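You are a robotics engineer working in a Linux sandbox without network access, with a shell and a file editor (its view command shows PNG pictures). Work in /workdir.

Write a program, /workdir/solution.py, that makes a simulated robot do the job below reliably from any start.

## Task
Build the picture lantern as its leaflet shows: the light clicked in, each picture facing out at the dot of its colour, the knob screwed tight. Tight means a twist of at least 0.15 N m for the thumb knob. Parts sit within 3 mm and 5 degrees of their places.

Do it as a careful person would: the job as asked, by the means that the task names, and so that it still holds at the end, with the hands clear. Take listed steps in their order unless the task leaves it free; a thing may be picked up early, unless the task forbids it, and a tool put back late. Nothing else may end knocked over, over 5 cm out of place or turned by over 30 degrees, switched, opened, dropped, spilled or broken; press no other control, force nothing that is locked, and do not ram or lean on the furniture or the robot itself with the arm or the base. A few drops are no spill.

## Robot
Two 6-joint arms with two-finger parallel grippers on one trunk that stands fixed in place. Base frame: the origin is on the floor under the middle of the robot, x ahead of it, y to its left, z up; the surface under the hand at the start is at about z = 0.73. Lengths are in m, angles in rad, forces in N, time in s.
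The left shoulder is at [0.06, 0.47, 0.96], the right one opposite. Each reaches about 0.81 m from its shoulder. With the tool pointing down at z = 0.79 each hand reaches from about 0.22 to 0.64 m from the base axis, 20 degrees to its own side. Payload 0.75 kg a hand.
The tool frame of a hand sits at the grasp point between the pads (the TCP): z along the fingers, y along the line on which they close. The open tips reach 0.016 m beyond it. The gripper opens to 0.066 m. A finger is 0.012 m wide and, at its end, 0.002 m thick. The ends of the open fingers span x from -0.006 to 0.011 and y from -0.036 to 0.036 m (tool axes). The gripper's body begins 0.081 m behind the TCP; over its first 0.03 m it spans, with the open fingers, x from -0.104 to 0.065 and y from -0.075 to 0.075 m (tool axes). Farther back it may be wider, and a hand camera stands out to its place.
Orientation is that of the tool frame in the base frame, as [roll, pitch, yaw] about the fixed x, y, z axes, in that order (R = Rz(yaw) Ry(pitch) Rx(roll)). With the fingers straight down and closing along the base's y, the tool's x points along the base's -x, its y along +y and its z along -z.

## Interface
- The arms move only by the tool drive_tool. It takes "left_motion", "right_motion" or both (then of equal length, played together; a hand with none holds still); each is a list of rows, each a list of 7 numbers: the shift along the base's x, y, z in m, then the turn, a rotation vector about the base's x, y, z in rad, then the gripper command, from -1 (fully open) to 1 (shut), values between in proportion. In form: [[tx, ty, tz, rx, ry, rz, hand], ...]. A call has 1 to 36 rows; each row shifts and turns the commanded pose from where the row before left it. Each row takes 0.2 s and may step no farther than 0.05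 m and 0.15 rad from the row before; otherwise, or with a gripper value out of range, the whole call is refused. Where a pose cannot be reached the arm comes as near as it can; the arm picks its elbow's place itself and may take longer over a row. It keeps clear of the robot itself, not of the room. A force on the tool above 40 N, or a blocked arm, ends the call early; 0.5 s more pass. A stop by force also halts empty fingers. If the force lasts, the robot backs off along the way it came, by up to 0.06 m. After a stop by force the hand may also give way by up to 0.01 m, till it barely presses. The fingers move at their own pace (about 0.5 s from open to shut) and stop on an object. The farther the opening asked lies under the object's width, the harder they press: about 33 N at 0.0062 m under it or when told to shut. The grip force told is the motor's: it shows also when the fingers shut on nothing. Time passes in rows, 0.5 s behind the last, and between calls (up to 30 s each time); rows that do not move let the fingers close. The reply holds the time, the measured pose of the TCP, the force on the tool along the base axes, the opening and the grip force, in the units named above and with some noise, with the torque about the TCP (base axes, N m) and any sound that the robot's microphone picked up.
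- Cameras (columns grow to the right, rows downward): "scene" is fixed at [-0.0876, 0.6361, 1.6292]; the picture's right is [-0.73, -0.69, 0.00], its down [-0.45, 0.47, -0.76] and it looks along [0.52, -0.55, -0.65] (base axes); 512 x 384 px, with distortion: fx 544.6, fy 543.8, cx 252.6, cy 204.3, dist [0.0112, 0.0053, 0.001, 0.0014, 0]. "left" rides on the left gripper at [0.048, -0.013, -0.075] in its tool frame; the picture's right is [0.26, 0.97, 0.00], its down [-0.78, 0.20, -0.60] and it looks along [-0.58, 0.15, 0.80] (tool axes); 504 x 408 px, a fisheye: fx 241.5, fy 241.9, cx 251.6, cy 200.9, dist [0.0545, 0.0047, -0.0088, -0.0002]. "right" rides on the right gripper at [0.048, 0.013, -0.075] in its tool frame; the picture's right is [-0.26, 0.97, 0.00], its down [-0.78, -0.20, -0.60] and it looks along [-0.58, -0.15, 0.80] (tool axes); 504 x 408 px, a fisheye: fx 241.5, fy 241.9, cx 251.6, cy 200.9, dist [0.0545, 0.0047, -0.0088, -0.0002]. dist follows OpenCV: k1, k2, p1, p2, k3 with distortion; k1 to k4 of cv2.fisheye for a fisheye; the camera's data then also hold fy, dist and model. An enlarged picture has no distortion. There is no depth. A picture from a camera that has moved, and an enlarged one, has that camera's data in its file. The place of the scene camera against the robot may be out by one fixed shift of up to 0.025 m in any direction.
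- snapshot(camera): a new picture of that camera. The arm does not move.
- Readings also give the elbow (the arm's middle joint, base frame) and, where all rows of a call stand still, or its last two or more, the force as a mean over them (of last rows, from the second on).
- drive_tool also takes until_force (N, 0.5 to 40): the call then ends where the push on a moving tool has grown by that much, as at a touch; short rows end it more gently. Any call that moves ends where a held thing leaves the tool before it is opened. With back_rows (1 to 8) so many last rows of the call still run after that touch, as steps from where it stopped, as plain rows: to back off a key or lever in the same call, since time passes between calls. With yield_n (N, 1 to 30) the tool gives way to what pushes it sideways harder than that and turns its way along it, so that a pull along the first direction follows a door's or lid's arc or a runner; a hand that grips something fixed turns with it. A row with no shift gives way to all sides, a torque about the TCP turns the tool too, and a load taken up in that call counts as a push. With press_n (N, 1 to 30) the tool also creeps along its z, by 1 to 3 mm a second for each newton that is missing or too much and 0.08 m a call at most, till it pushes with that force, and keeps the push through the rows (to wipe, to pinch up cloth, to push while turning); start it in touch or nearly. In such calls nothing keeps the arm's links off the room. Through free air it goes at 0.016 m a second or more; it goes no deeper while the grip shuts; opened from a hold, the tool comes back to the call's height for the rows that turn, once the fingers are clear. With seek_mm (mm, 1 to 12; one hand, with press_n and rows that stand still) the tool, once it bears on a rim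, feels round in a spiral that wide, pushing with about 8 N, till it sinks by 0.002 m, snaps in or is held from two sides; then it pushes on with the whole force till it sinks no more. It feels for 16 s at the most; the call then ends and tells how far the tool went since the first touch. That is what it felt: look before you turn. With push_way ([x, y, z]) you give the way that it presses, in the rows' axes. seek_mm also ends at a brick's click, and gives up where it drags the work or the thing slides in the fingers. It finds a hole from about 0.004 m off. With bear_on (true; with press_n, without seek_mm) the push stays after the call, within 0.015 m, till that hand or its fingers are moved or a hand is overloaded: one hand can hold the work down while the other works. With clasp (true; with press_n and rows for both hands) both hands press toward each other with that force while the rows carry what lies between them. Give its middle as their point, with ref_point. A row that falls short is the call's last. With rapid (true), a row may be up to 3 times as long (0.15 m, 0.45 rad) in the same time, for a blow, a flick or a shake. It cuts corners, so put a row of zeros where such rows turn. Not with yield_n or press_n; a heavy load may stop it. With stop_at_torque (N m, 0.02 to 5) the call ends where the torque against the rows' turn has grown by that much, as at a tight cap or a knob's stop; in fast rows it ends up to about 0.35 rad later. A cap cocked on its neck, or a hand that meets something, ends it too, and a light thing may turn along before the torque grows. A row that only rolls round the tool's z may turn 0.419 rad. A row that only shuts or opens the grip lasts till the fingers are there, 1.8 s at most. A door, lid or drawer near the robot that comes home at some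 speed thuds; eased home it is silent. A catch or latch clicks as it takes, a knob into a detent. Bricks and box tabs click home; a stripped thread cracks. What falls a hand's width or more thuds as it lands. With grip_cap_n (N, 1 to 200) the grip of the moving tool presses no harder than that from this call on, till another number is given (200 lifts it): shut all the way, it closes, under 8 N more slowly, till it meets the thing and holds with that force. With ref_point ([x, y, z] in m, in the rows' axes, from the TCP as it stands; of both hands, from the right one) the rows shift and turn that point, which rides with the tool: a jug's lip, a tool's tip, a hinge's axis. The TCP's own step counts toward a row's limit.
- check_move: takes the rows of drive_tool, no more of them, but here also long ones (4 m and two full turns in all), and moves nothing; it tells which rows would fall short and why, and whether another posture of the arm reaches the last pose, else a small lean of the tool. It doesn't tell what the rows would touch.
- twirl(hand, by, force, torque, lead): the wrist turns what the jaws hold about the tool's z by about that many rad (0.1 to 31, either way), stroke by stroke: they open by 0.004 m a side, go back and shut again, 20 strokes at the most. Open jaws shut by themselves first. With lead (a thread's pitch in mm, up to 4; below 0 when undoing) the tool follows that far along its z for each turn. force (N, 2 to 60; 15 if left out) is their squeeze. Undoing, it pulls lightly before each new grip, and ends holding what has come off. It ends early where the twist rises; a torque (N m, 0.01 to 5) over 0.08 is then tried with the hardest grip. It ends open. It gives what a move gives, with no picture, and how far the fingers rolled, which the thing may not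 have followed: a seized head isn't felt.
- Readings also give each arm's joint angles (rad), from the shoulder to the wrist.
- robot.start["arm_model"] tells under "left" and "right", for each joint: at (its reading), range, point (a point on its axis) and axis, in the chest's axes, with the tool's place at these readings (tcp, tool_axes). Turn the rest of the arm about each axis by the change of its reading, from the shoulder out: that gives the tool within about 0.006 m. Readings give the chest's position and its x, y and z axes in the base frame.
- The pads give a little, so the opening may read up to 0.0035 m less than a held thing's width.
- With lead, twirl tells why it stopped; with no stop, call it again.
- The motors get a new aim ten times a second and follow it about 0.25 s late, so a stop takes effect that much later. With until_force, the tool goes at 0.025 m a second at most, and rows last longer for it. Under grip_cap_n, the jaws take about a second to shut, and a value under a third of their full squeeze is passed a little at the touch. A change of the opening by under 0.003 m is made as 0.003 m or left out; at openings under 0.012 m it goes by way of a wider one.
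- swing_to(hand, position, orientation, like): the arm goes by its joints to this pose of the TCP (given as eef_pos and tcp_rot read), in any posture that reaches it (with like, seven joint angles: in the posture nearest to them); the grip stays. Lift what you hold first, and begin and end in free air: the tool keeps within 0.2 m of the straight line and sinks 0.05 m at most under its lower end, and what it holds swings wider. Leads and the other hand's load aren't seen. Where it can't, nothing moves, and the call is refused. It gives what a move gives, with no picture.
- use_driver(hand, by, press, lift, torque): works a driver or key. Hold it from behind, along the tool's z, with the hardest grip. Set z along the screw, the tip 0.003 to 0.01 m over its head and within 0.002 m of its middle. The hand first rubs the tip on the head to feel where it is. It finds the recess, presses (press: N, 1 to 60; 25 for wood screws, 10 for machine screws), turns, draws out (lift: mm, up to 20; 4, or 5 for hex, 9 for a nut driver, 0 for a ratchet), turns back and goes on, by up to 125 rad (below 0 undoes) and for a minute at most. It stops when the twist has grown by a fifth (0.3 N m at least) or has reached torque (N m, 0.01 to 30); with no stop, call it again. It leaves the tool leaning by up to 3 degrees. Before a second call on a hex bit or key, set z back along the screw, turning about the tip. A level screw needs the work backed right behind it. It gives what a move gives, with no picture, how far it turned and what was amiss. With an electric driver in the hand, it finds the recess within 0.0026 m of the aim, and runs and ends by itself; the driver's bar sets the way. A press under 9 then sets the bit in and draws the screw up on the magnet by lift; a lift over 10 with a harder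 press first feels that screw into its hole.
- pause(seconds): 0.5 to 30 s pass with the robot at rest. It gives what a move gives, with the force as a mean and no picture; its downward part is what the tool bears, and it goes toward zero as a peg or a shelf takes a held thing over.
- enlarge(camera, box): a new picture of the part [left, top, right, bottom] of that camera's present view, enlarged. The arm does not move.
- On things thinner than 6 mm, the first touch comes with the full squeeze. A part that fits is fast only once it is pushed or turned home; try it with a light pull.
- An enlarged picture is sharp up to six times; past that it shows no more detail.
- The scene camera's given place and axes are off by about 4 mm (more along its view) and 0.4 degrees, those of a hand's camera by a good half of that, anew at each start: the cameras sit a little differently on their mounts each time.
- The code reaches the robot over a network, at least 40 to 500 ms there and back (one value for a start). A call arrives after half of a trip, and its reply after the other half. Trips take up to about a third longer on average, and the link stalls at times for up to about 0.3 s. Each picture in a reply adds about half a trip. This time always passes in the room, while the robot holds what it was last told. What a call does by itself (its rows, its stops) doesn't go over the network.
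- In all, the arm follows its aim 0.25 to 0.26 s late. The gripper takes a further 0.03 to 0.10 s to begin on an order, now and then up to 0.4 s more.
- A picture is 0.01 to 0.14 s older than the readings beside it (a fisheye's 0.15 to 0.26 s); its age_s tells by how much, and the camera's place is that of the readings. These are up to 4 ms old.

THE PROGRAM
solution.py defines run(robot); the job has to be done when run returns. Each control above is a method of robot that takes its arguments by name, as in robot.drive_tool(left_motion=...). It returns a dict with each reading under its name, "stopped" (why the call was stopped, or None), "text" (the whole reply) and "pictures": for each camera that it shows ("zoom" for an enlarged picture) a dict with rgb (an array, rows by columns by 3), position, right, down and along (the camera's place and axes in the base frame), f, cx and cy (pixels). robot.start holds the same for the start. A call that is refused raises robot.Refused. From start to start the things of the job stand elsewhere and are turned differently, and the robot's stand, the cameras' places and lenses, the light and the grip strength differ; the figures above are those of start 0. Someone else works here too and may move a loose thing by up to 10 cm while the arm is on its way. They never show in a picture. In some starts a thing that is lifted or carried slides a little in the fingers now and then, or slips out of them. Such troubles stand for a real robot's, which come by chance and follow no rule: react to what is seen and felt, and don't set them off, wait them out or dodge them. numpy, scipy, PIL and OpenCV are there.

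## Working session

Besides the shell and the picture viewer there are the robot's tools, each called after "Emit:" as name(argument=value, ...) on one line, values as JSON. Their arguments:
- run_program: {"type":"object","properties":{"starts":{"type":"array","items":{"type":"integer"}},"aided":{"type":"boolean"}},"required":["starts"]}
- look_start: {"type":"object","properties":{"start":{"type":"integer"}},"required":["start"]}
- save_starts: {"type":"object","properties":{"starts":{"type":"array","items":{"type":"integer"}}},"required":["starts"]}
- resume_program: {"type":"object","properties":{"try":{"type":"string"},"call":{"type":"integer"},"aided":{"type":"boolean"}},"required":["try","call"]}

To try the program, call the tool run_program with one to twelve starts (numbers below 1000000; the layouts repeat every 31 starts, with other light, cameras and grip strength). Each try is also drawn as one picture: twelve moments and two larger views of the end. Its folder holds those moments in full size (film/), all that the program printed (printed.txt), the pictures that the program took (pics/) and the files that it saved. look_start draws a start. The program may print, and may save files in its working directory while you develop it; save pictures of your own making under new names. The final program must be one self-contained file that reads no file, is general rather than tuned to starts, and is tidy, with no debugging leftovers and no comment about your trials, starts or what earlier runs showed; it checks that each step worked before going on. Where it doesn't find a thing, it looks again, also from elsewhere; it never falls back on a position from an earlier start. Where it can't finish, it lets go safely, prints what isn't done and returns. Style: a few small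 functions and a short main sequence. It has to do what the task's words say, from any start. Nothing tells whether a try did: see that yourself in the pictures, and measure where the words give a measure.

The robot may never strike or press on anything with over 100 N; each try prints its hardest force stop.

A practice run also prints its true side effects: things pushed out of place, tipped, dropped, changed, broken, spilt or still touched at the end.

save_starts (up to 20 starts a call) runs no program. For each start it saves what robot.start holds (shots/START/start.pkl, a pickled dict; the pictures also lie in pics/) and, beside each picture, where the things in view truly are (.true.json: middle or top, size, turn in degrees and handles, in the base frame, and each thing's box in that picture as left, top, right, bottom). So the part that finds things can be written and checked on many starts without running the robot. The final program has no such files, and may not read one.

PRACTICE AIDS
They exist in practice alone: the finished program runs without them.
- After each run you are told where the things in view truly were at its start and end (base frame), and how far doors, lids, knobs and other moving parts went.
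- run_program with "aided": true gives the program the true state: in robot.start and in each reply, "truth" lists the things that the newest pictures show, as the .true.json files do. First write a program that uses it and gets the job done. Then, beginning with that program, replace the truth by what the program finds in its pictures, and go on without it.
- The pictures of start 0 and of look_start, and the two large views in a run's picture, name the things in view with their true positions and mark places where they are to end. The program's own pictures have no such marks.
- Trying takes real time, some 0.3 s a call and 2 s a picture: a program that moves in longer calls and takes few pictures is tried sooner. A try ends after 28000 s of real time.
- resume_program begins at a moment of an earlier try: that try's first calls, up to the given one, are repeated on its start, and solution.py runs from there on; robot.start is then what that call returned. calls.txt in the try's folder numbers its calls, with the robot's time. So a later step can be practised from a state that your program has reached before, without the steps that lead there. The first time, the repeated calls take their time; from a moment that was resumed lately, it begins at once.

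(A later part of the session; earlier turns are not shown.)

```bash
cd /workdir; wc -l src/*.py solution.py; cat src/f_bench.py
```

```text
    73 src/a_geom.py
    83 src/b_shape.py
   114 src/b_shape2.py
   179 src/c_view.py
   240 src/d_arm.py
   107 src/e_kinds.py
   203 src/f_bench.py
   169 src/g_skills.py
   241 src/h_seat.py
   120 src/h_zknob.py
   140 src/i_steps.py
    70 src/j_main.py
  1833 solution.py
  3572 total


# ---------------------------------------------------------------- the bench: finding things and getting about

def plausible(view, trial, others):
    """Whether what was fitted has its kind's colour, rests near the table and isn't a thing that is known already."""
    twins = [other for other in others if other.kind == trial.kind and norm(other.middle - trial.middle) < 0.02]
    coloured = trial.kind in ("kit", "panel") or paint_share(view, trial, others) > (0.3 if trial.kind == "post" else 0.05)
    return coloured and not twins and -0.03 < trial.corners[:, 2].min() - TABLE


class Bench:
    """The two arms and all things that have been found."""

    def __init__(self, robot):
        self.arms = self.left, self.right = Arm(robot, "left"), Arm(robot, "right")
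        self.things, self.panels, self.reserved, self.mismatch = [], {}, [WORKPLACE], np.eye(4)
        self.base = self.rack = self.rack_home = self.dots = self.worker = None
        self.margin = 0.004

    def all(self, kind):
        return [thing for thing in self.things if thing.kind == kind]

    def partner(self, arm):
        return self.right if arm is self.left else self.left

    def nearer(self, point):
        """The free arm that is nearest to a point."""
        return min(self.arms, key=lambda arm: (arm.held is not None, norm(point - arm.shoulder)))

    def obstacles(self, *but):
        return [thing for thing in self.things if thing not in but] + [STAND, TOP]

    def gaps(self, arm, T, obstacles):
        bodies = [(arm.hand.shape, T)] + ([(arm.held.shape, T @ arm.held.local)] if arm.held else [])
        return np.array([min(thing.gap(*body) for body in bodies) for thing in obstacles])

    def route(self, arm, goal):
        """Joint angles of the corners of the lowest way to the goal: straight up, across with room to spare, and straight down."""
        obstacles = self.obstacles(arm.held) + [LEAFLET, self.partner(arm).hand]
        near = [np.minimum(0.02, self.gaps(arm, T, obstacles) - 0.004) for T in (arm.pose, goal)]

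        def free(corners, need):
            return all((self.gaps(arm, arm.forward(q), obstacles) >= need).all() for q in (*corners, *sweep(corners, 0.025)))

        for room, home, height in itertools.product((0.035, 0.02, np.minimum(*near)), ([], [arm.home]), (0, 0.86, 0.92, 0.98, 1.04, 1.1)):
            first, last = (raised(T, max(0, height - T[2, 3])) for T in (arm.pose, goal))
            corners = [arm.q] + [arm.inverse(T).clip(LOWEST, HIGHEST) for T in (first, *home, last, goal)]
            if free(corners[1:-1], room) and free(corners[:2], near[0]) and free(corners[-2:], near[1]):
                log("route", np.max(room), len(home), height) if np.max(room) < 0.03 else 0  # DEV
                return corners

    def travel(self, arm, goal):
        """Go round everything to the goal; the other hand makes way if it has to."""
        other = self.partner(arm)
        corners = self.gaps(arm, goal, [other.hand])[0] > 0.02 and self.route(arm, goal)
        if not corners and goal is not arm.home:
            self.travel(other, other.home)
            corners = self.route(arm, goal)
        if not corners:
            log("NO ROUTE")  # DEV
            corners = [arm.inverse(T).clip(LOWEST, HIGHEST) for T in (arm.pose, raised(arm.pose, 0.1), arm.home, raised(goal, 0.1), goal)]
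        path = sweep(corners)
        if len(path) > 9:
            arm.follow(path[:-3])
            path = path[-3:]
        arm.follow(path)
        note_travel(arm, goal)  # DEV

    def viewpoints(self, arm, target, distances, headings=(0, 0.5, -0.5, 1, -1), leans=(0.3, 0.1, 0.5, 0.7), rolls=(0,)):
        """Poses from which the hand camera has a clear view of the target."""
        ahead, others = bearing(target - arm.shoulder), self.obstacles(arm.held) + [LEAFLET]
        for distance, heading, lean, roll in itertools.product(distances, headings, leans, rolls):
            T = arm.facing(target, distance, ahead + heading, lean, roll)
            if arm.ease(T) > 0.08 and self.gaps(arm, T, others).min() > 0.04:
                yield T

    @staticmethod
    def clearest(arm, poses, points, others):
        """The first of the poses from which about the fewest of these points are hidden."""
        def hidden(T):
            return round(6 * np.any([other.hides((T @ arm.mount)[:3, 3], points) for other in (STAND, *others)], 0).mean())

        return sorted(poses, key=hidden)[:1]

    def spot(self, arm, view, kind):
        """The thing of this kind in a wide picture, checked in an enlarged one."""
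        for place in spots(view, kind, self.things):
            reach = SHAPES[kind].radius
            close = arm.picture(place + circle(1.2 * reach / MM + 20, 0) * MM)
            trials = locate([close], Thing(kind), attitudes(kind, place), 0.02 + 0.45 * reach, others=self.things, keep=6)
            for trial in trials:
                note_fit("spot", [close], [trial], self.things, exposure(close, trial, self.things), paint_share(view, trial, self.things), trial is trials[0])  # DEV
                if trial.quality > 0.7 + 0.003 / reach and exposure(close, trial, self.things) > 0.6 and plausible(view, trial, self.things) and trial.corners[:, 2].min() < 0.78:
                    return trial

    def find(self, kinds, first=()):
        """Look over the table, from more and more places, till one thing of each kind is found."""
        found = {}
        targets = [(x, y, 0.75) for x, y in ((0.57, 0.28), (0.57, 0.03), (0.57, -0.33), (0.38, -0.14), (0.36, 0.2), (0.36, -0.4))]
        for heading, target in itertools.product((0, 0.7, -0.7), np.array([*first, *targets])):
            arm = self.nearer(target)
            towards = heading - 0.6 * bearing(target - arm.shoulder)
            for T in itertools.islice(self.viewpoints(arm, target, (0.33, 0.4), (towards, heading, 0)), 1):
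                arm.open(0.066)
                self.travel(arm, T)
                view = arm.picture()
                for kind in kinds:
                    if kind not in found and (thing := self.spot(arm, view, kind)):
                        found[kind] = thing
                        self.things.append(thing)
            if len(found) == len(kinds):
                return [found[kind] for kind in kinds]
        raise Failure("can't find the " + ", ".join(kind for kind in kinds if kind not in found))

    def views(self, thing):
        """Pictures of a thing from two sides, in which it shows well."""
        arm, middle, views = self.nearer(thing.middle), thing.middle, []
        others = [other for other in self.things if thing not in (other, other.carrier)]
        distances = 0.17 + thing.shape.radius * 1.3 + np.array([0, 0.06, 0.12])
        arm.open(0.066)
        for side, leans in ((1, (0.6, 0.4, 0.2)), (-1, (0.3, 0.5, 0.1, 0.7))):
            poses = self.viewpoints(arm, middle, distances, side * np.array([0.7, 0.4, 1.1, 0.1]), leans)
            for T in self.clearest(arm, itertools.islice(poses, 16), carry(thing.pose, thing.shape.points[::9]), others):
                self.travel(arm, T)
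                views.append(arm.picture(middle + circle(thing.shape.radius / MM + 22, 0) * MM))
        return views

    def inspect(self, thing):
        """Learn a thing's place and attitude; look for it if it is gone. Returns the pictures."""
        others = [other for other in self.things if other is not thing]
        for _ in range(3):
            views, guesses = self.views(thing), [thing.pose] + attitudes(thing.kind, thing.middle)
            for best in locate(views, thing, guesses, 0.025, (0.02, 0.2), others, 12)[:1] if views else ():
                for view in views:
                    fit([view], [best], {view: (0.003, 0.005)}, others=others)
                best.quality = quality(views, best, others)
                note_fit("inspect", views, [best], [t for t in self.things if t is not thing])  # DEV
                if best.quality > (0.55 if thing.kind == "kit" else 0.67) and plausible(views[0], best, others):
                    thing.pose = raised(likest(thing.kind, best.pose, thing.pose), max(0, TABLE - best.corners[:, 2].min()))
                    return views
            if thing.kind not in PAINTS:
                break
            self.things.remove(thing)
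            try:
                found, = self.find([thing.kind], [thing.middle * [1, 1, 0] + 0.75 * Z])
                thing.carrier, thing.pose = None, likest(thing.kind, found.pose, thing.pose)
                self.things.remove(found)
            finally:
                self.things.append(thing)
        raise Failure("can't make out how the " + thing.kind + " lies")


def fit_mount(arm):
    """Find where the camera truly sits on the hand, from the pads at two openings."""
    shifts = []
    for opening in (0.04, 0.066):
        arm.open(opening)
        pads = pad_shape(arm.width)
        view = arm.picture(carry(arm.pose, pads.corners * [1, 1, 0.6]))
        tool, view.blockers = view.pose @ inv(arm.mount), []
        trials = [Thing("pads", tool @ pose(np.array(shift) * 0.002), shape=pads) for shift in itertools.product((1, -1), repeat=3)]
        for trial in trials:
            fit([view], [trial], {trial: (0.004, 0.002)}, (24, 12, 6, 3))
        best = max(trials, key=lambda trial: trial.quality)
        shifts.append((inv(best.pose) @ tool)[:3, 3] * (best.quality > 0.5))
        note_fit("pads", [view], [best], (), shifts[-1] * 1e3)  # DEV
    arm.mount = pose(np.mean(shifts, 0)) @ arm.mount


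def spread_out(arm, poses, count):
    """Those of the poses that differ most in their joint angles, in an order for a short trip."""
    angles, chosen = arm.inverse(np.array(poses)) * [1, 1.5, 1.5, 1, 1, 0.6], [0]
    while len(chosen) < min(count, len(poses)):
        chosen.append(norm(angles[:, None] - angles[chosen], axis=2).min(1).argmax())
    return [poses[i] for i in sorted(chosen, key=lambda i: angles[i, 5])]


def calibrate(bench, base):
    """Learn the errors of both arms' joints from views of the base."""
    sights = []
    for arm in bench.arms:
        poses = list(bench.viewpoints(arm, base.middle, (0.28, 0.38), leans=(0.45, 0.2, 0.75), rolls=(0, 1.3, -1.3)))
        for T in spread_out(arm, poses, 7):
            bench.travel(arm, T)
            view = arm.picture(base.middle + circle(130, 0) * MM)
            guesses = [base.pose @ turned(angle * Z) for angle in (0, 0.07, -0.07, 0.14, -0.14)]
            sights += [(view, inv(view.pose) @ trial.pose) for trial in locate([view], base, guesses, 0.045)[:1] if trial.quality > 0.75]

    def misfit(x):
        place = nudged(level, x[20:])
        bench.left.errors, bench.right.errors = x[:10], x[10:20]
        misses = [between(place, view.arm.register(view).pose @ seen) / np.repeat([0.001, 0.004], 2 * [3]) for view, seen in sights]
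        return np.r_[np.concatenate(misses), x / np.r_[np.tile(np.repeat([0.012, 0.04, 0.02], (3, 3, 4)), 2), 1, 1, 5e-4, 1e-3, 1e-3, 1]]

    level = resting("base", base.middle, 0, 0, bearing(base.pose[:3, 0]))
    solution = least_squares(misfit, np.zeros(26), x_scale=0.01, loss="soft_l1").x
    misses = misfit(solution)[:-26].reshape(-1, 6)
    log("calibration", len(sights), solution * 1e3, misses.std(0))  # DEV
    base.pose = nudged(level, solution[20:])
    for arm in bench.arms:
        arm.renew()
    return all(sum(view.arm is arm and np.abs(miss).max() < 3 for (view, _), miss in zip(sights, misses)) > 4 for arm in bench.arms)
```

```bash
cd /workdir; cat src/d_arm.py src/e_kinds.py
```

```text
# ---------------------------------------------------------------- arms

UPPER, BEND, FORE, TOOL = 0.3059, 0.1974, 0.300, 0.1997
LOWEST = np.array([-2.9, -1.7, 0.45, -1.9, 0.25, -2.92])
HIGHEST = np.array([2.9, 1.22, 2.9, 1.9, 2.1, 2.92])
DEAD_BAND = np.array([4.5, 13, 8, 2, 1.5, 3]) * 1e-3
STIFFNESS = np.array([43, 150, 120, 10, 37, 10.0])
CONTACT, PADS = np.array([(1.5, 0, 11), (4, 0, 15)]) * MM


class Failure(Exception):
    """A step didn't work."""


def pointing(heading, lean=0.0):
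    """Tool axes: fingers down, tipped by lean toward the heading, camera behind."""
    return rot(heading * Z) @ rot((np.pi - lean) * Y)


def spin(axis, angle):
    angle = np.asarray(angle)
    return Rotation.from_rotvec(angle.reshape(-1, 1) * axis).as_matrix().reshape(*angle.shape, 3, 3)


def sweep(corners, pace=0.035):
    """Joint angles on the way through these, each joint turning evenly, with a rest at each corner."""
    path = []
    for first, last in zip(corners, corners[1:]):
        count = int(np.max(np.abs(last - first) * [0.55, 0.55, 0.45, 0.3, 0.3, 0.27]) / pace) + 1
        path += list(np.linspace(first, last, count + 1)[count < 2 or len(path) < 2:])
    return path


class Arm:
    """Kinematics, calibration and friction-aware motion of one arm."""

    def __init__(self, robot, name):
        self.robot, self.name, start = robot, name, robot.start
        self.shoulder = np.add(start["arm_model"][name]["point"][1], start["chest position"])
        self.errors, self.grip, self.held = np.zeros(10), -1.0, None
        self.note(start)
        self.lens = View(start["pictures"][name])
        self.mount = inv(self.read) @ self.lens.pose
        self.aim = pose(self.read[:3, 3] + 0.008 * Z, pointing(0))
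        self.droop, self.way = self.q - self.inverse(self.aim), np.zeros(6)
        self.home = pose([0.29, 0.85 * self.shoulder[1], 1.0], pointing(0))
        table = np.array([[x, y, 0.73] for x in np.arange(0.24, 0.42, 0.02) for y in np.arange(-0.45, 0.5, 0.02)])
        self.register(self.tagged(self.lens))
        colours = self.lens.sample(self.lens.project(table)[None])[0, self.lens.shows(table)]
        grey = np.median(colours, 0) if len(colours) > 20 else np.ones(3)
        self.grey = 164 * (grey / grey[1]).clip(0.88, 1.12)

    @property
    def hand(self):
        return Thing("hand", self.pose, shape=hand_shape(round(self.width / MM)))

    @property
    def pads(self):
        return carry(self.pose, PADS)

    @property
    def load(self):
        """The force with which the hand bears down, friction included."""
        return self.reply[self.name + "_ft_force"][2]

    @property
    def twist(self):
        """The torque with which the hand turns a screw inward, friction included."""
        return -self.pose[:3, 2] @ self.reply[self.name + "_moment"]

    def forward(self, q):
        pitch = q[1] + q[2]
        wrist = UPPER * spin(Y, q[1] + BEND)[:, 2] + FORE * spin(Y, pitch)[:, 2]
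        R = spin(Z, q[0]) @ Rotation.from_euler("YZY", [pitch, q[3], q[4]]).as_matrix() @ spin(Z, q[5])
        return pose(self.shoulder + spin(Z, q[0]) @ wrist + TOOL * R[:, 2], R)

    def inverse(self, T):
        """Joint angles for one or many poses; a pose too far away gives the stretched arm."""
        wrist = T[..., :3, 3] - TOOL * T[..., :3, 2] - self.shoulder
        reach = norm(wrist, axis=-1)
        elbow = np.arccos(np.clip((reach ** 2 - UPPER ** 2 - FORE ** 2) / (2 * UPPER * FORE), -1, 1))
        upper = np.arccos(wrist[..., 2] / reach) - np.arctan2(FORE * np.sin(elbow), UPPER + FORE * np.cos(elbow))
        waist = np.arctan2(wrist[..., 1], wrist[..., 0])
        M = spin(Y, -upper - elbow) @ spin(Z, -waist) @ T[..., :3, :3]
        return np.stack([waist, upper - BEND, elbow + BEND, np.arctan2(M[..., 1, 2], M[..., 0, 2]),
                         np.arccos(M[..., 2, 2].clip(-1, 1)), np.arctan2(M[..., 2, 1], -M[..., 2, 0])], -1)

    def ease(self, T):
        """How far the joints stay from their limits at these poses; below zero they are out of reach."""
        q = self.inverse(np.asarray(T))
        return np.minimum(q - LOWEST, HIGHEST - q).min(-1)

    def correction(self, q, errors):
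        """From the pose that is read to the true one: joint offsets and sag under the arm's weight."""
        T = self.forward(q)
        levers = [(self.forward(q + 1e-4 * e)[2, 3] - T[2, 3]) / 1e-4 for e in np.eye(6)[1:5]]
        levers[2:] = np.tanh(np.array(levers[2:]) / 0.06)
        return self.forward(q + errors[:6] + np.r_[0, errors[6:] * levers, 0]) @ inv(T)

    def note(self, reply):
        self.reply, self.width = reply, reply[self.name + "_width"]
        self.angles = np.delete(reply[self.name + "_joint angles"], 2) * ([-1, 1, 1, -1, 1, -1] if self.name == "left" else 1)
        self.stand(pose(reply[self.name + "_eef_pos"], Rotation.from_euler("xyz", reply[self.name + "_tcp_rot"]).as_matrix()))

    def stand(self, read):
        self.read, self.pose = read, self.correction(self.angles, self.errors) @ read
        self.q = self.inverse(self.pose)

    def renew(self):
        """Take a new calibration into account."""
        before = self.q
        self.stand(self.read)
        self.droop += self.q - before

    def send(self, aims, **options):
        rows = []
        for aim in aims:
            step = between(self.aim, aim)
            count = int(max(norm(step[:3]) / 0.048, norm(step[3:]) / 0.145)) + 1
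            rows += [[*(step / count).tolist(), float(self.grip)]] * count
            self.aim = aim
        for first in range(0, len(rows), 36):
            self.note(self.robot.drive_tool(**{self.name + "_motion": rows[first:first + 36]}, **options))
            note_move(self)  # DEV
            if self.reply["stopped"]:
                self.resume()
                raise Failure(self.reply["stopped"])

    def resume(self):
        """After a stop the robot holds the tool where it is."""
        self.aim, self.way = self.forward(self.q - self.droop), np.zeros(6)

    def slopes(self, point):
        """How a point that rides with the tool shifts and turns with each joint."""
        at = pose(carry(inv(self.pose), point))
        return np.array([between(self.pose @ at, self.forward(self.q + 1e-5 * e) @ at) for e in np.eye(6)]).T / 1e-5

    def follow(self, path, learn=True):
        """Drive through these joint angles, leading each joint by its friction."""
        aims, anchor = [], self.q
        for q in path:
            moves = np.abs(q - anchor) > 0.002
            self.way, anchor = np.where(moves, np.sign(q - anchor), self.way), np.where(moves, q, anchor)
            aims.append(self.forward(q - self.droop + DEAD_BAND * self.way))
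        self.send(aims + aims[-1:])
        if learn:
            self.droop += (self.q - path[-1]).clip(-0.06, 0.06)

    def nearest(self, goal, point):
        """Joint angles for a pose; sticky joints that barely have to turn rest, and the wrist places the point."""
        change = self.inverse(goal) - self.q
        free = np.abs(change) > [0.003, 0.003, 0.005, 0, 0, 0]
        slopes = self.slopes(point) * np.array([1, 1, 0.3, 0.04, 0.04, 0.1])[:, None]
        return self.q + free * change + np.linalg.lstsq(slopes * free, slopes @ (change * ~free), rcond=1e-4)[0]

    def slide(self, goal, pace=0.012, learn=True, point=None):
        """Move the tool along a straight line."""
        step = between(self.pose, goal)
        count = int(max(norm(step[:3]), norm(step[3:]) * 0.15) / pace) + 1
        point = self.pose[:3, 3] if point is None else point
        poses = [nudged(self.pose, step * (i + 1) / count) for i in range(count)]
        self.follow([self.nearest(T, point) if count < 4 else self.inverse(T) for T in poses], learn)

    def settle(self, goal, within=0.0012, point=None):
        """Move to a pose nearby and correct till the point, by default the TCP, is there."""
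        at = pose() if point is None else pose(carry(inv(self.pose), point))
        for _ in range(4):
            miss = between(self.pose @ at, goal @ at)
            if norm(miss * [1, 1, 0.6, 0.06, 0.06, 0.06]) < within:
                return
            self.slide(goal, point=(self.pose @ at)[:3, 3])

    def inch(self, goal, point, drop):
        """One small step down, in which the wrist alone steers the point sideways to where the goal has it."""
        at, slopes, before = pose(carry(inv(self.pose), point)), self.slopes(point), self.q
        miss = between(self.pose @ at, goal @ at)
        turn = np.linalg.lstsq(slopes[[0, 1, 5], 3:], 0.6 * miss[[0, 1, 5]], rcond=0.02)[0]
        self.send([self.forward(self.inverse(raised(self.aim, -drop - slopes[2, 3:] @ turn)) + np.r_[0, 0, 0, turn])] * 2)
        self.way = np.where(np.abs(self.q - before) > 0.004, np.sign(self.q - before), self.way)
        if self.load < 4.5:
            self.droop = self.q - self.inverse(self.aim) + DEAD_BAND * self.way

    def press(self, point, force):
        """Push down at a point that rides with the tool."""
        load = -force * self.slopes(point)[2] / STIFFNESS
        self.follow([self.q + share * load for share in np.linspace(0, 1, int(force / 4) + 2)[1:]], learn=False)

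    def rub(self, point, centre, radius, force=2.5):
        """Push down lightly while the wrist leads the point in a spiral round the centre."""
        slopes, shares = self.slopes(point), np.r_[0, np.linspace(0, 1, 33), 0]
        steer = np.r_[np.zeros((3, 2)), inv(slopes[[0, 1, 5], 3:])[:, :2]]
        spiral = (centre - point)[:2] + radius * shares[:, None] * np.c_[np.cos(8 * np.pi * shares), np.sin(8 * np.pi * shares)]
        self.follow(self.q - force * slopes[2] / STIFFNESS + spiral @ steer.T, learn=False)

    def roll(self, angle, point, pace=0.14, **options):
        """Turn the hand, by the wrist alone, about a point between the fingers."""
        wrist, axis = pose(-TOOL * Z), unit(carry(inv(self.pose), point) + TOOL * Z)
        angles = np.r_[np.linspace(0, angle, int(abs(angle) / pace) + 2)[1:], angle]
        self.send([self.aim @ wrist @ turned(part * axis) @ inv(wrist) for part in angles], **options)

    def relax(self):
        """Stop leading the joints, so that the hand pushes nowhere."""
        self.way = np.zeros(6)
        self.follow([self.q], learn=False)

    def open(self, opening, force=200):
        grip = np.clip(1 - opening / 0.033, -1, 1)
        if grip != self.grip:
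            self.grip = grip
            self.send([self.aim] * 4, grip_cap_n=force)

    def picture(self, points=None):
        """What the hand camera sees, enlarged on these points if they are given."""
        self.lens.pose, frame = self.pose @ self.mount, None
        if points is not None:
            pixels = self.lens.project(points).clip(0, self.lens.size)
            half = max(np.ptp(pixels, axis=0).max() / 2 + 8, 45)
            middle = ((pixels.min(0) + pixels.max(0)) / 2).clip(half, self.lens.size - half)
            frame = np.r_[middle - half, middle + half].astype(int).tolist() if half < 135 else None
        reply = self.robot.enlarge(camera=self.name, box=frame) if frame else self.robot.snapshot(camera=self.name)
        view = self.register(self.tagged(View(reply["pictures"]["zoom" if frame else self.name])))
        note_picture(self, view)  # DEV
        return view

    def tagged(self, view):
        view.arm, view.read, view.angles, view.width = self, self.read, self.angles, self.width
        return view

    def register(self, view):
        """Give a view the pose that follows from the calibration."""
        tool = self.correction(view.angles, self.errors) @ view.read
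        view.pose, view.blockers = tool @ self.mount, [Thing("fingers", tool, shape=hand_shape(round(view.width / MM), True)), STAND]
        return view

    def facing(self, target, distance, heading, lean, roll=0.0):
        """The tool pose from which the camera has the target just clear of the fingertips."""
        sight = unit(np.array([-0.24, -4 * self.mount[1, 3], 1]))
        R = pointing(heading, lean) @ rot(roll * sight)
        return pose(target - R @ (distance * sight + self.mount[:3, 3]), R)


# ---------------------------------------------------------------- what is known of the parts

TABLE, BOARD = 0.73, 0.017
WORKPLACE = np.array([0.285, 0.025, TABLE])
STAND = Thing("stand", shape=box((-200, -700, 600), (177, 700, 842)))
TOP = Thing("table", shape=box((190, -900, 600), (900, 900, 730)))
LEAFLET = Thing("leaflet", shape=Shape(20).solid(square((100, 400), 730, (800, 0)), square((40, 400), 1010, (860, 0))))
IN_RACK = ([("post", pose(np.array([-70, y, 5]) * MM)) for y in (-90, -30, 30, 90)]
           + [("panel", pose(np.array([x, y, 5]) * MM, rot(np.pi * Z))) for x in (0, 72.5) for y in (-60, 60)])
SHAPES["kit"] = functools.reduce(lambda kit, part: kit.add(SHAPES[part[0]], part[1]), IN_RACK, Shape().add(SHAPES["rack"]))

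# how many turns about z look alike; the tilts it may rest in; where it is gripped, its width there, the greatest lean of the grip
Kind = collections.namedtuple("Kind", "turns tilts point width lean", defaults=(None,) * 3)
KINDS = {
    "kit": Kind(1, (0,)), "rack": Kind(2, (0,)), "tray": Kind(2, (0,)),
    "base": Kind(4, (0,), (48.7, 0, 21.5), 52.6, 50), "post": Kind(4, (0, 25, 90), (0, 0, 68), 18, 120),
    "panel": Kind(2, (0,), (0, 0, 58), 3, 40), "plate": Kind(4, (0, 10), (0, 0, 17), 24, 50),
    "roof": Kind(4, (0, 10), (0, 0, 30.5), 32, 50), "light": Kind(360, (0, 90, 180), (0, 0, 19.5), 44, 180),
    "globe": Kind(360, (0, 40, 90, 180), (0, 0, 21), 39, 180), "knob": Kind(360, (0, 45, 90, 180), (0, 0, 7.5), 27, 180),
}

# size of a patch (mm), and its least and greatest redness, yellowness and brightness
PAINTS = {
    "base": (130, (0.15, 0.26, -0.4), (0.7, 0.9, 1)), "tray": (200, (0.08, 0.13, -0.6), (0.3, 0.4, 0.4)),
    "kit": (150, (-9, -0.25, -1.5), (-0.35, 0.25, 0.1)), "post": (25, (-9, -0.25, -1.5), (-0.35, 0.25, 0.1)),
    "plate": (100, (-0.1, -0.1, 0.2), (0.14, 0.28, 1)), "roof": (100, (-9, -0.25, -0.3), (-0.25, 0.25, 1)),
    "light": (44, (-0.3, -0.3, -9), (0.3, 0.3, -0.45)), "globe": (38, (-0.1, -0.05, 0.1), (0.14, 0.3, 1)),
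    "knob": (26, (-0.1, 0.42, -2), (0.8, 9, 1)),
}
HUES = {"orange": (0.6, 0.8), "green": (-0.65, 0.75), "purple": (0.5, -0.85), "blue": (-0.75, -0.65)}


def alike(kind, T, most=360):
    """All poses that look like this one."""
    count = min(KINDS[kind].turns, most)
    turns = np.tile(np.eye(4), (count, 1, 1))
    turns[:, :3, :3] = spin(Z, np.arange(count) * 2 * np.pi / count)
    return T @ turns


def likest(kind, T, reference):
    poses = alike(kind, T)
    return poses[np.einsum("nij,ij->n", poses[:, :3, :3], reference[:3, :3]).argmax()]


def resting(kind, spot, angle, heading, spun=0.0, level=TABLE):
    """The pose of a thing with its middle over a spot, tipped by an angle toward a heading."""
    shape, R = SHAPES[kind], rot(heading * Z) @ rot(angle * Y) @ rot((spun - heading * (angle < 1)) * Z)
    return pose([*(spot[:2] - (R @ shape.middle)[:2]), level - (shape.corners @ R[2]).min()], R)


def attitudes(kind, spot):
    """The poses in which a thing may be found at a spot."""
    turns, poses = KINDS[kind].turns, []
    for angle in KINDS[kind].tilts:
        headings = [0] if angle % 180 == 0 else range(0, 360, 90 if angle < 20 else 10 if kind == "post" else 24)
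        spins = range(0, 360 // turns, 9) if angle < 20 else [0]
        poses += [resting(kind, spot, *np.radians([angle, heading, spun])) for heading in headings for spun in spins]
    return poses


def tints(view, points):
    """Redness, yellowness and brightness where these points show."""
    r, g, b = np.moveaxis(np.log((view.sample(view.project(points)) + 4) / view.arm.grey), -1, 0)
    return np.stack([r - g, g - b, g], -1)


def painted(view, kind, points):
    shades = tints(view, points)
    return ((shades > PAINTS[kind][1]) & (shades < PAINTS[kind][2])).all(-1)


def spots(view, kind, others):
    """Places on the table where the picture has a patch of this kind's colour and size."""
    step, height = 0.004, TABLE + SHAPES[kind].middle[2] + BOARD / 2
    grid = np.stack(np.meshgrid(np.arange(0.2, 0.65 + SHAPES[kind].radius, step), np.arange(-0.62, 0.62, step), [height]), -1)[:, :, 0]
    mask = painted(view, kind, grid) & (norm(grid - view.pose[:3, 3], axis=2) < 0.5)
    mask[mask] = view.shows(grid[mask], others)
    size = round(PAINTS[kind][0] * MM / step)
    inner, outer = (cv2.blur(mask.astype(np.float32), (n, n)) for n in (size, 2 * size))
    score, found = inner - 0.8 * outer, []
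    while len(found) < 3 and score.max() > 0.07:
        found.append(grid.reshape(-1, 3)[score.argmax()])
        score[norm(grid - found[-1], axis=2) < PAINTS[kind][0] * MM] = 0
    return found


def paint_share(view, thing, others):
    """How much of the thing shows its kind's colour."""
    points = outline(view, thing, others)[0]
    if len(points) < 10:
        return 0.0
    return painted(view, thing.kind, carry(thing.pose, 0.8 * points + 0.2 * thing.shape.middle)[None]).mean()


def shade(views, points, others):
    """The usual tint of these points where they show; grey if they never do."""
    found = np.concatenate([tints(view, points[None])[0, view.shows(points, others)] for view in views])
    return np.median(found, 0) if len(found) else np.zeros(3)


def colour_names(shades):
    """The four colours, matched to four measured tints."""
    hues = unit(np.array(shades)[:, :2])
    return max(itertools.permutations(HUES), key=lambda names: sum(hue @ HUES[name] for hue, name in zip(hues, names)))
```

```bash
cd /workdir; cat src/g_skills.py src/h_seat.py
```

```text
# ---------------------------------------------------------------- taking and placing

def jaw_opening(kind):
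    return min(KINDS[kind].width + 24, 66)


def holds(arm, kind):
    """Whether the fingers have stopped at this kind's width."""
    return abs(arm.width / MM - 0.95 * KINDS[kind].width + 0.3) < 1.5 + 0.07 * KINDS[kind].width


def grips(kind, most_lean):
    """Tool poses in a thing's frame; the fingers close along its x or an axis that looks alike."""
    leans = np.radians([lean for lean in range(-170, 181, 10) if abs(lean) <= min(most_lean, KINDS[kind].lean)])
    poses = [pose(np.array(KINDS[kind].point) * MM, pointing(side * np.pi / 2, lean)) @ pose(-CONTACT)
             for side in ((1,) if KINDS[kind].turns > 4 else (1, -1)) for lean in leans]
    return np.concatenate([alike(kind, np.eye(4), 24) @ grip for grip in poses])


def strain(arm, T, height):
    """How awkward these tool poses are, with the ways up and back from them; endless where out of reach."""
    ease = np.min([arm.ease(near) for near in (T, raised(T, height), backed(T, 0.06))], 0)
    lean = np.pi - tilt(T)
    cost = lean ** 2 + 0.5 * lean + 4 * (0.3 - ease).clip(0) + 0.06 * np.abs(arm.inverse(T)[..., 5])
    return np.where((ease > 0.03) & (lean < 62 * DEG), cost, np.inf)


def plan(bench, thing, goals, height=0.05, most_lean=180, via=()):
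    """The easiest arm, grip and goal with which the thing can be taken and brought there, if there is any."""
    if KINDS[thing.kind].turns > 4:
        thing.pose = min(alike(thing.kind, thing.pose), key=lambda T: abs(T[2, 0]))
    options, goals, others = grips(thing.kind, most_lean), np.array(goals), bench.obstacles(thing)
    stations = [*goals, *via, thing.pose]
    costs = np.array([strain(arm, thing.pose @ options, 0.04) + strain(arm, goals[:, None] @ options, height) for arm in bench.arms])
    hand = hand_shape(round(jaw_opening(thing.kind)))
    fixed = [other for other in others if not (via and thing.carrier and thing.carrier in (other, other.carrier))]

    @functools.cache
    def free(station, grip):
        T, about = raised(stations[station] @ options[grip], 0.006), fixed if station < len(stations) - 1 else others
        return all(other.gap(hand, near) > bench.margin and other.gap(SHAPES["body"], near) > 0.01 + 2 * bench.margin
                   for near in (T, backed(T, 0.04)) for other in about)

    for index in np.argsort(costs, axis=None)[:np.isfinite(costs).sum()]:
        arm, goal, grip = np.unravel_index(index, costs.shape)
        if all(free(station, grip) for station in (*range(len(goals), len(stations)), goal)):
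            return bench.arms[arm], options[grip], goals[goal]


def refit(bench, arm, thing, span=0.012, doubt=(0.004, 0.04), turns=(0,)):
    """Correct the thing's pose from one close look."""
    view = arm.picture(np.concatenate([thing.corners + span * way for way in (X, -X, Y, -Y)]))
    for best in locate([view], thing, [thing.pose @ turned(turn * Z) for turn in turns], span, doubt, bench.things, 1 + len(turns))[:1]:
        note_fit("refit", [view], [best], [t for t in bench.things if t is not thing], between(thing.pose, best.pose) * 1e3)  # DEV
        if best.quality > 0.55:
            thing.pose = likest(thing.kind, best.pose, thing.pose)
            return
    if thing is not arm.held:
        raise Failure("the " + thing.kind + " isn't where it was")


def grasp(bench, arm, thing, grip):
    log("plan", thing.kind, arm.name, 180 - tilt(thing.pose @ grip) / DEG, "tilt", tilt(thing.pose) / DEG)  # DEV
    arm.open(jaw_opening(thing.kind) * MM)
    bench.travel(arm, backed(thing.pose @ grip, 0.06))
    for back in (0.06, 0.025):
        arm.settle(backed(thing.pose @ grip, back), 0.003)
        refit(bench, arm, thing)
    arm.settle(backed(thing.pose @ grip, 0.008), 0.002)
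    arm.settle(thing.pose @ grip, 0.0015)
    log("at grip", between(thing.pose @ grip, arm.pose) * 1e3)  # DEV
    arm.open(0)
    log("shut", arm.width * 1e3, arm.reply[arm.name + "_finger_force"], between(thing.pose @ grip, arm.pose) * 1e3)  # DEV
    if not holds(arm, thing.kind):
        raise Failure("the fingers missed the " + thing.kind)


def pick(bench, arm, thing, grip):
    grasp(bench, arm, thing, grip)
    thing.attach(arm)
    thing.local, arm.held, start = pose(-carry(thing.local @ grip, CONTACT)[1] * Y) @ thing.local, thing, arm.pose
    arm.slide(raised(start, 0.02), 0.005)
    arm.settle(raised(start, 0.11 if bench.base.gap(thing.shape, raised(thing.pose, -0.02)) < 0.004 else 0.04), 0.005)
    refit(bench, arm, thing, 0.006, (0.002, 0.04))


def let_go(arm, kind):
    if arm.held:
        arm.held.attach(None)
    arm.held = None
    arm.open(jaw_opening(kind) * MM)
    arm.slide(backed(arm.pose, 0.012), 0.006)
    arm.slide(backed(arm.pose, 0.04))


def put(bench, arm, goal):
    """Set the held thing down on the table."""
    thing = arm.held
    bench.travel(arm, raised(goal, 0.035) @ inv(thing.local))
    refit(bench, arm, thing, 0.008, (0.002, 0.05))
    arm.settle(raised(goal, 0.01) @ inv(thing.local), 0.002)
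    arm.slide(raised(goal, -0.003) @ inv(thing.local), 0.004, learn=False)
    arm.press(thing.middle, 2)
    log("put", between(goal, thing.pose) * 1e3)  # DEV
    let_go(arm, thing.kind)


def free_spots(bench, thing):
    """Places on the table, away from the workplace, those with the most room round them first."""
    places = np.array([[x, y, TABLE + 0.02] for x in np.arange(0.27, 0.46, 0.03) for y in np.arange(-0.42, 0.45, 0.04) if y < 0.13 or x < 0.32])
    others = [other for other in bench.things if other is not thing]

    def room(place):
        gaps = [other.shape.distance(carry(inv(other.pose), [place])) for other in others]
        return min(*gaps, norm((place - bench.reserved)[:, :2], axis=1).min() - 0.12, 0.08)

    return sorted((place for place in places if room(place) > 0.02), key=lambda place: 0.03 * norm(place - thing.middle) - room(place))


def rests(bench, thing):
    """Sets of like poses in which the thing can be left on the table: upright ones and lying ones."""
    places, kind = free_spots(bench, thing), thing.kind
    upright = [resting(kind, place, 0, 0) for place in places if kind not in ("post", "panel")]
    lying = [resting(kind, place, np.pi / 2, bearing(bench.nearer(place).shoulder - place) + turn)
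             for place in places[:8] for turn in (0, 1.57, -1.57, 0.8, -0.8, 2.3, -2.3) if 90 in KINDS[kind].tilts]
    return [[alike(kind, T, 12) for T in poses] for poses in (upright, lying)]


def set_aside(bench, thing, *wishes):
    """Move a thing to a free spot from which a plan with these wishes works; one that is upside down may have to lie on its side first."""
    (upright, lying), start = rests(bench, thing), thing.pose
    raising = [sum(map(list, upright[:3]), [])]
    stages = [(stop, wishes or raising) for stop in upright + lying] + [(stop, raising) for stop in lying if wishes and tilt(start) > 2]
    for stop, then in stages:
        thing.pose = stop[0]
        handy, thing.pose = plan(bench, thing, *then), start
        if choice := handy and plan(bench, thing, stop):
            arm, grip, goal = choice
            pick(bench, arm, thing, grip)
            put(bench, arm, goal)
            bench.inspect(thing)
            return
    raise Failure("can't reach the " + thing.kind)


def haul(bench, body, part, stops):
    """Slide a body over the table through these poses, gripping a part of it, anew where need be."""
    local = inv(body.pose) @ part.pose
    for count in range(len(stops), 0, -1):
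        via = [nudged(A, share * between(A, B)) @ local for A, B in zip([body.pose] + stops, stops[:count])
               for share in np.linspace(0, 1, int(norm(between(A, B)) / 0.015) + 2)]
        if choice := plan(bench, part, via[-1:], 0, via=via):
            break
    else:
        raise Failure("can't get hold of the " + body.kind)
    arm, grip, _ = choice
    grasp(bench, arm, part, grip)
    body.attach(arm)
    try:
        for T in stops[:count]:
            arm.slide(T @ inv(body.local), 0.008, learn=False)
        log("hauled", between(T, body.pose) * 1e3)  # DEV
    finally:
        body.attach(None)
        let_go(arm, part.kind)
    if stops[count:]:
        haul(bench, body, part, stops[count:])


# ---------------------------------------------------------------- seating parts on the base

# height of a seated part's foot over the base's underside, and how far it slides home (mm)
SEATS = {"light": (14, 12), "globe": (39.5, 8), "post": (15, 12), "panel": (26, 90), "plate": (116.3, 8), "roof": (123.3, 28), "knob": (157.3, 9)}
HOVER = 0.025


def depth(thing):
    return SEATS[thing.kind][1] * MM


def seat_pose(kind, side=0):
    at = {"post": (46, 46), "panel": (46, 0)}.get(kind, (0, 0))
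    return turned(side * np.pi / 2 * Z) @ pose(np.array([*at, SEATS[kind][0]]) * MM)


def lantern(bench):
    return [bench.base] + [thing for thing in bench.things if thing.carrier is bench.base]


def post_watcher(bench, watcher, mouth, tools, face=None):
    """Bring a hand to where it sees the mouth of a seat, clear of the other hand at these poses and not edge-on to a face."""
    hands = [Thing("hand", T, shape=hand_shape(40)) for T in tools]
    points = np.r_[mouth + circle(8, 4, sides=6) * MM, bench.base.corners[4:] + MM * Z]
    poses = bench.viewpoints(watcher, (mouth + bench.base.middle) / 2, (0.28, 0.33, 0.39), (0, 0.35, -0.35, 0.7, -0.7, 1, -1), (0.75, 0.55))
    poses = [T for T in poses if bench.gaps(watcher, T, hands).min() > 0.04]
    poses = [T for T in poses if face is None or abs(unit((T @ watcher.mount)[:3, 3] - mouth) @ face) > 0.3] or poses
    if not poses:
        raise Failure("can't watch the seat")
    watcher.open(0.066)
    bench.travel(watcher, bench.clearest(watcher, poses, points, lantern(bench) + hands)[0])
    try:
        refit(bench, watcher, bench.base, 0.02, (0.01, 0.05))
    except Failure:
        bench.inspect(bench.base)
        raise


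def whereabouts(bench, arm, thing, view):
    """Where the part should be, and then where it may have slid or swivelled to between the fingers."""
    T, pads = thing.pose, arm.pose @ pose(CONTACT)
    yield T
    swivels = [pads @ turned(angle * Y) @ inv(pads) @ T for angle in np.linspace(-0.5, 0.5, 11)]
    yield from [trial.pose for trial in locate([view], thing, swivels, 0.014, (0.004, 0.05), bench.things)[:2]]


def observe(bench, arm, thing, mouth):
    """Fit the part and the lantern in the pictures of both hands."""
    base, watcher = bench.base, bench.partner(arm)
    near = arm.picture(np.r_[thing.corners, mouth + circle(50, 0) * MM])
    far = watcher.picture(np.r_[thing.corners, base.corners])
    far.blockers.append(arm.hand)
    start, told, fits = base.pose, far.pose, []
    things = [thing] + [part for part in lantern(bench) if part is not thing]
    for thing.pose in whereabouts(bench, arm, thing, far):
        base.pose, far.pose = start, bench.mismatch @ told
        doubts = {thing: (0.002, 0.03), base: (0.003, 0.02), far: (0.003, 0.01)}
        fit([near, far], things, doubts, (20, 20, 12, 8, 5, 3, 2), bench.things)
        fits.append((thing.quality, base.quality, thing.pose, base.pose, far.pose))
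        if thing.quality > 0.75:
            break
    thing.quality, base.quality, thing.pose, base.pose, far.pose = max(fits, key=lambda found: sum(found[:2]))
    bench.mismatch = far.pose @ inv(told)
    note_fit("observe", [near, far], things, bench.things, "mis", (carry(bench.mismatch, mouth) - mouth) * 1e3, [round(f[0], 2) for f in fits])  # DEV
    if thing.quality < 0.45 or base.quality < 0.5:
        raise Failure("lost sight of the " + thing.kind)


def offset(bench, thing, place):
    """Shift and turn from the seat to the part, in the seat's axes."""
    T = inv(bench.base.pose @ place) @ thing.pose
    return between(np.eye(4), likest(thing.kind, T, np.eye(4)))


def tool_over(bench, thing, place, height=0.0):
    """The tool pose that holds the part this high over a place on the base."""
    return likest(thing.kind, bench.base.pose @ raised(place, height), thing.pose) @ inv(thing.local)


def way_in(bench, arm, place):
    """The part's pose on the base for each height over the mouth of its seat.

    A panel goes in tilted: one corner finds its groove and leans on it, which lines up the other."""
    def stage(end, height):
        shift = np.interp(height / MM, (-7, -5, 1.5, 2.5), (1, 2, 2, -1.5)) * MM
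        return raised(place, depth(arm.held) + height) @ pose(end * shift * Y, rot(-end * 5.5 * DEG * X))

    ends = (1, -1) if arm.held.kind == "panel" else (0,)
    return functools.partial(stage, max(ends, key=lambda end: arm.ease(tool_over(bench, arm.held, stage(end, HOVER)))))


def align(bench, arm, stage, mouth):
    """Bring the part to a pose on the base, till the pictures agree with the readings."""
    thing = arm.held
    for _ in range(3):
        arm.slide(tool_over(bench, thing, stage), point=thing.pose[:3, 3])
        before = offset(bench, thing, stage)
        observe(bench, arm, thing, mouth)
        change = offset(bench, thing, stage) - before
        log("align", offset(bench, thing, stage) * 1e3, "change", change * 1e3)  # DEV
        if norm(change * [1, 1, 0.5, 0.02, 0.02, 0.03]) < 0.0015 and norm(before[:2]) < 0.004:
            return


def descend(bench, arm, place, stage, floor, drop):
    """Inch the part down, through its poses for each height over the mouth; tells whether it got to the floor."""
    thing, heights = arm.held, [1] * 10
    while (height := offset(bench, thing, place)[2] - depth(thing)) > floor:
        log("enter", height * 1e3, offset(bench, thing, stage(height))[[0, 1, 3, 4]] * 1e3)  # DEV
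        if height > heights[-10 if height > 0.005 else -4] - 0.0015 or len(heights) > 40 or len(heights) > 10 and arm.load > 7:
            return False
        heights.append(height)
        arm.inch(tool_over(bench, thing, stage(height)), thing.pose[:3, 3], drop)
    return True


def enter(bench, arm, place, mouth):
    """Line the part up over its seat and inch it into the mouth."""
    stage, panel = way_in(bench, arm, place), arm.held.kind == "panel"
    align(bench, arm, stage(0.015 if panel else 0.012), mouth)
    descend(bench, arm, place, stage, -0.009 if panel else -0.004, 0.0024)


def in_grooves(bench, panel, place):
    """Whether both lower corners of the panel are in the grooves of the posts."""
    corners = np.outer((1, -1), 0.0405 * Y)
    misses = carry(nudged(np.eye(4), offset(bench, panel, place)), corners) - corners
    log("grooves", misses.ravel() * 1e3)  # DEV
    return (np.abs(misses) < [0.003, 0.0045, depth(panel) - 0.0015]).all()


def glide(bench, arm, place, mouth):
    """Set the panel upright and let it down the grooves, making sure on the way that it runs in both."""
    panel = arm.held
    for floor in (-0.035, 0.0065 - depth(panel)):
        observe(bench, arm, panel, mouth)
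        if not in_grooves(bench, panel, place):
            return
        arm.slide(tool_over(bench, panel, place, offset(bench, panel, place)[2] - 0.004), 0.003, point=panel.pose[:3, 3])
        descend(bench, arm, place, lambda height: raised(place, depth(panel) + height), floor, 0.005)


def sink(bench, arm, place, slack):
    """Lower the part to the bottom of its seat, rubbing it about where it catches."""
    thing, stalls = arm.held, 0
    while (height := offset(bench, thing, place)[2]) > slack and stalls < 3:
        aim = max(-0.002 - 0.002 * stalls, height - (0.007 if height > depth(thing) - 0.014 else 0.012))
        arm.slide(tool_over(bench, thing, place, aim), 0.003, False, thing.pose[:3, 3])
        log("sink", offset(bench, thing, place) * 1e3)  # DEV
        if offset(bench, thing, place)[2] > max(height - 0.0012, slack):
            stalls += 1
            arm.rub(thing.pose[:3, 3], (bench.base.pose @ place)[:3, 3], (1 + 1.5 * stalls) * MM)
            log("rubbed", offset(bench, thing, place) * 1e3)  # DEV


def bring(bench, arm, place):
    """Carry the held part over its seat, with the other hand watching; returns the seat's mouth."""
    thing, target = arm.held, bench.base.pose @ place
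    mouth = carry(target, depth(thing) * Z)
    tools = [raised(target, height) @ inv(thing.local) for height in (0, depth(thing) + HOVER)]
    tools += list(alike("knob", tools[0], 12)) if thing.kind == "knob" else []
    post_watcher(bench, bench.partner(arm), mouth, tools, target[:3, 0] if thing.kind == "panel" else None)
    bench.travel(arm, tools[1])
    refit(bench, arm, thing, 0.006, (0.002, 0.05))
    bench.mismatch = np.eye(4)
    observe(bench, arm, thing, mouth)
    return mouth


def seat(bench, arm, place, slack):
    """Put the held part into its seat, till at most the slack is left, and let go."""
    thing, mouth = arm.held, bring(bench, arm, place)
    for _ in range(5):
        enter(bench, arm, place, mouth)
        if thing.kind == "panel":
            glide(bench, arm, place, mouth)
        else:
            sink(bench, arm, place, slack - 0.001)
        observe(bench, arm, thing, mouth)
        height = offset(bench, thing, place)[2]
        log("seated?", offset(bench, thing, place) * 1e3)  # DEV
        if height < slack or thing.kind == "panel" and height < 0.012 and in_grooves(bench, thing, place):
            let_go(arm, thing.kind)
            return confirm(bench, arm, thing, place, slack)
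        arm.slide(raised(arm.pose, depth(thing) + HOVER - height), 0.004)
    raise Failure("the " + thing.kind + " doesn't go in")


def sits(bench, thing, place, slack):
    """Whether the part is at its place; of a panel, only the upper edge tells."""
    miss = offset(bench, thing, place)
    log("released", miss * 1e3)  # DEV
    if thing.kind == "panel":
        return miss[2] < 0.004 and abs(miss[0] + 0.088 * miss[4]) < 0.005 and abs(miss[5]) < 0.08
    return miss[2] < slack + 0.0005 and norm(miss[:2]) < 0.003 and norm(miss[3:]) < 0.08 + 0.04 * (thing.shape.radius < 0.04)


def confirm(bench, arm, thing, place, slack):
    """Check that a part sits in its seat, and count it to the lantern from then on."""
    thing.attach(None)
    for _ in range(2):
        thing.pose = likest(thing.kind, bench.base.pose @ place, thing.pose)
        observe(bench, arm, thing, thing.middle)
        if sits(bench, thing, place, slack):
            thing.carrier, thing.local = bench.base, place
            return
    raise Failure("the " + thing.kind + " doesn't sit right")


def fetch(bench, thing, place, most_lean):
    """Take the part in a grip that suits its seat; returns the arm, with the seat as turned for that grip."""
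    for _ in range(4):
        if holder := [arm for arm in bench.arms if arm.held is thing]:
            return holder[0], thing.seat
        if thing.carrier is None:
            bench.inspect(thing)
        seats = place[None] if thing.kind == "panel" else alike(thing.kind, place, 24)
        wishes = bench.base.pose @ seats, depth(thing) + HOVER, most_lean
        if choice := plan(bench, thing, *wishes):
            thing.seat = inv(bench.base.pose) @ choice[2]
            pick(bench, choice[0], thing, choice[1])
            return choice[0], thing.seat
        set_aside(bench, thing, *wishes)
    raise Failure("can't get a good grip on the " + thing.kind)


def poke(bench, arm, point):
    """Set the shut fingertips on a point from above."""
    others = bench.obstacles()
    poses = [pose(point + 0.016 * Z, pointing(bearing(point - arm.shoulder) + turn, lean) @ rot(roll * Z))
             for lean in (0, 0.3, 0.6) for turn in (0, 0.6, -0.6) for roll in (0, 0.8, -0.8, 1.6, -1.6)]
    poses = [raised(T, -0.016) @ pose(-np.array([0.002, 0, 0.016])) for T in poses]
    arm.open(0)
    T = next((T for T in poses if arm.ease(T) > 0.05 and bench.gaps(arm, raised(T, 0.008), others).min() > 0.006), None)
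    if T is None:
        raise Failure("can't reach in to press")
    bench.travel(arm, raised(T, 0.03))
    arm.settle(raised(T, 0.008), 0.002)
    arm.slide(raised(T, -0.002), 0.003, learn=False)
```

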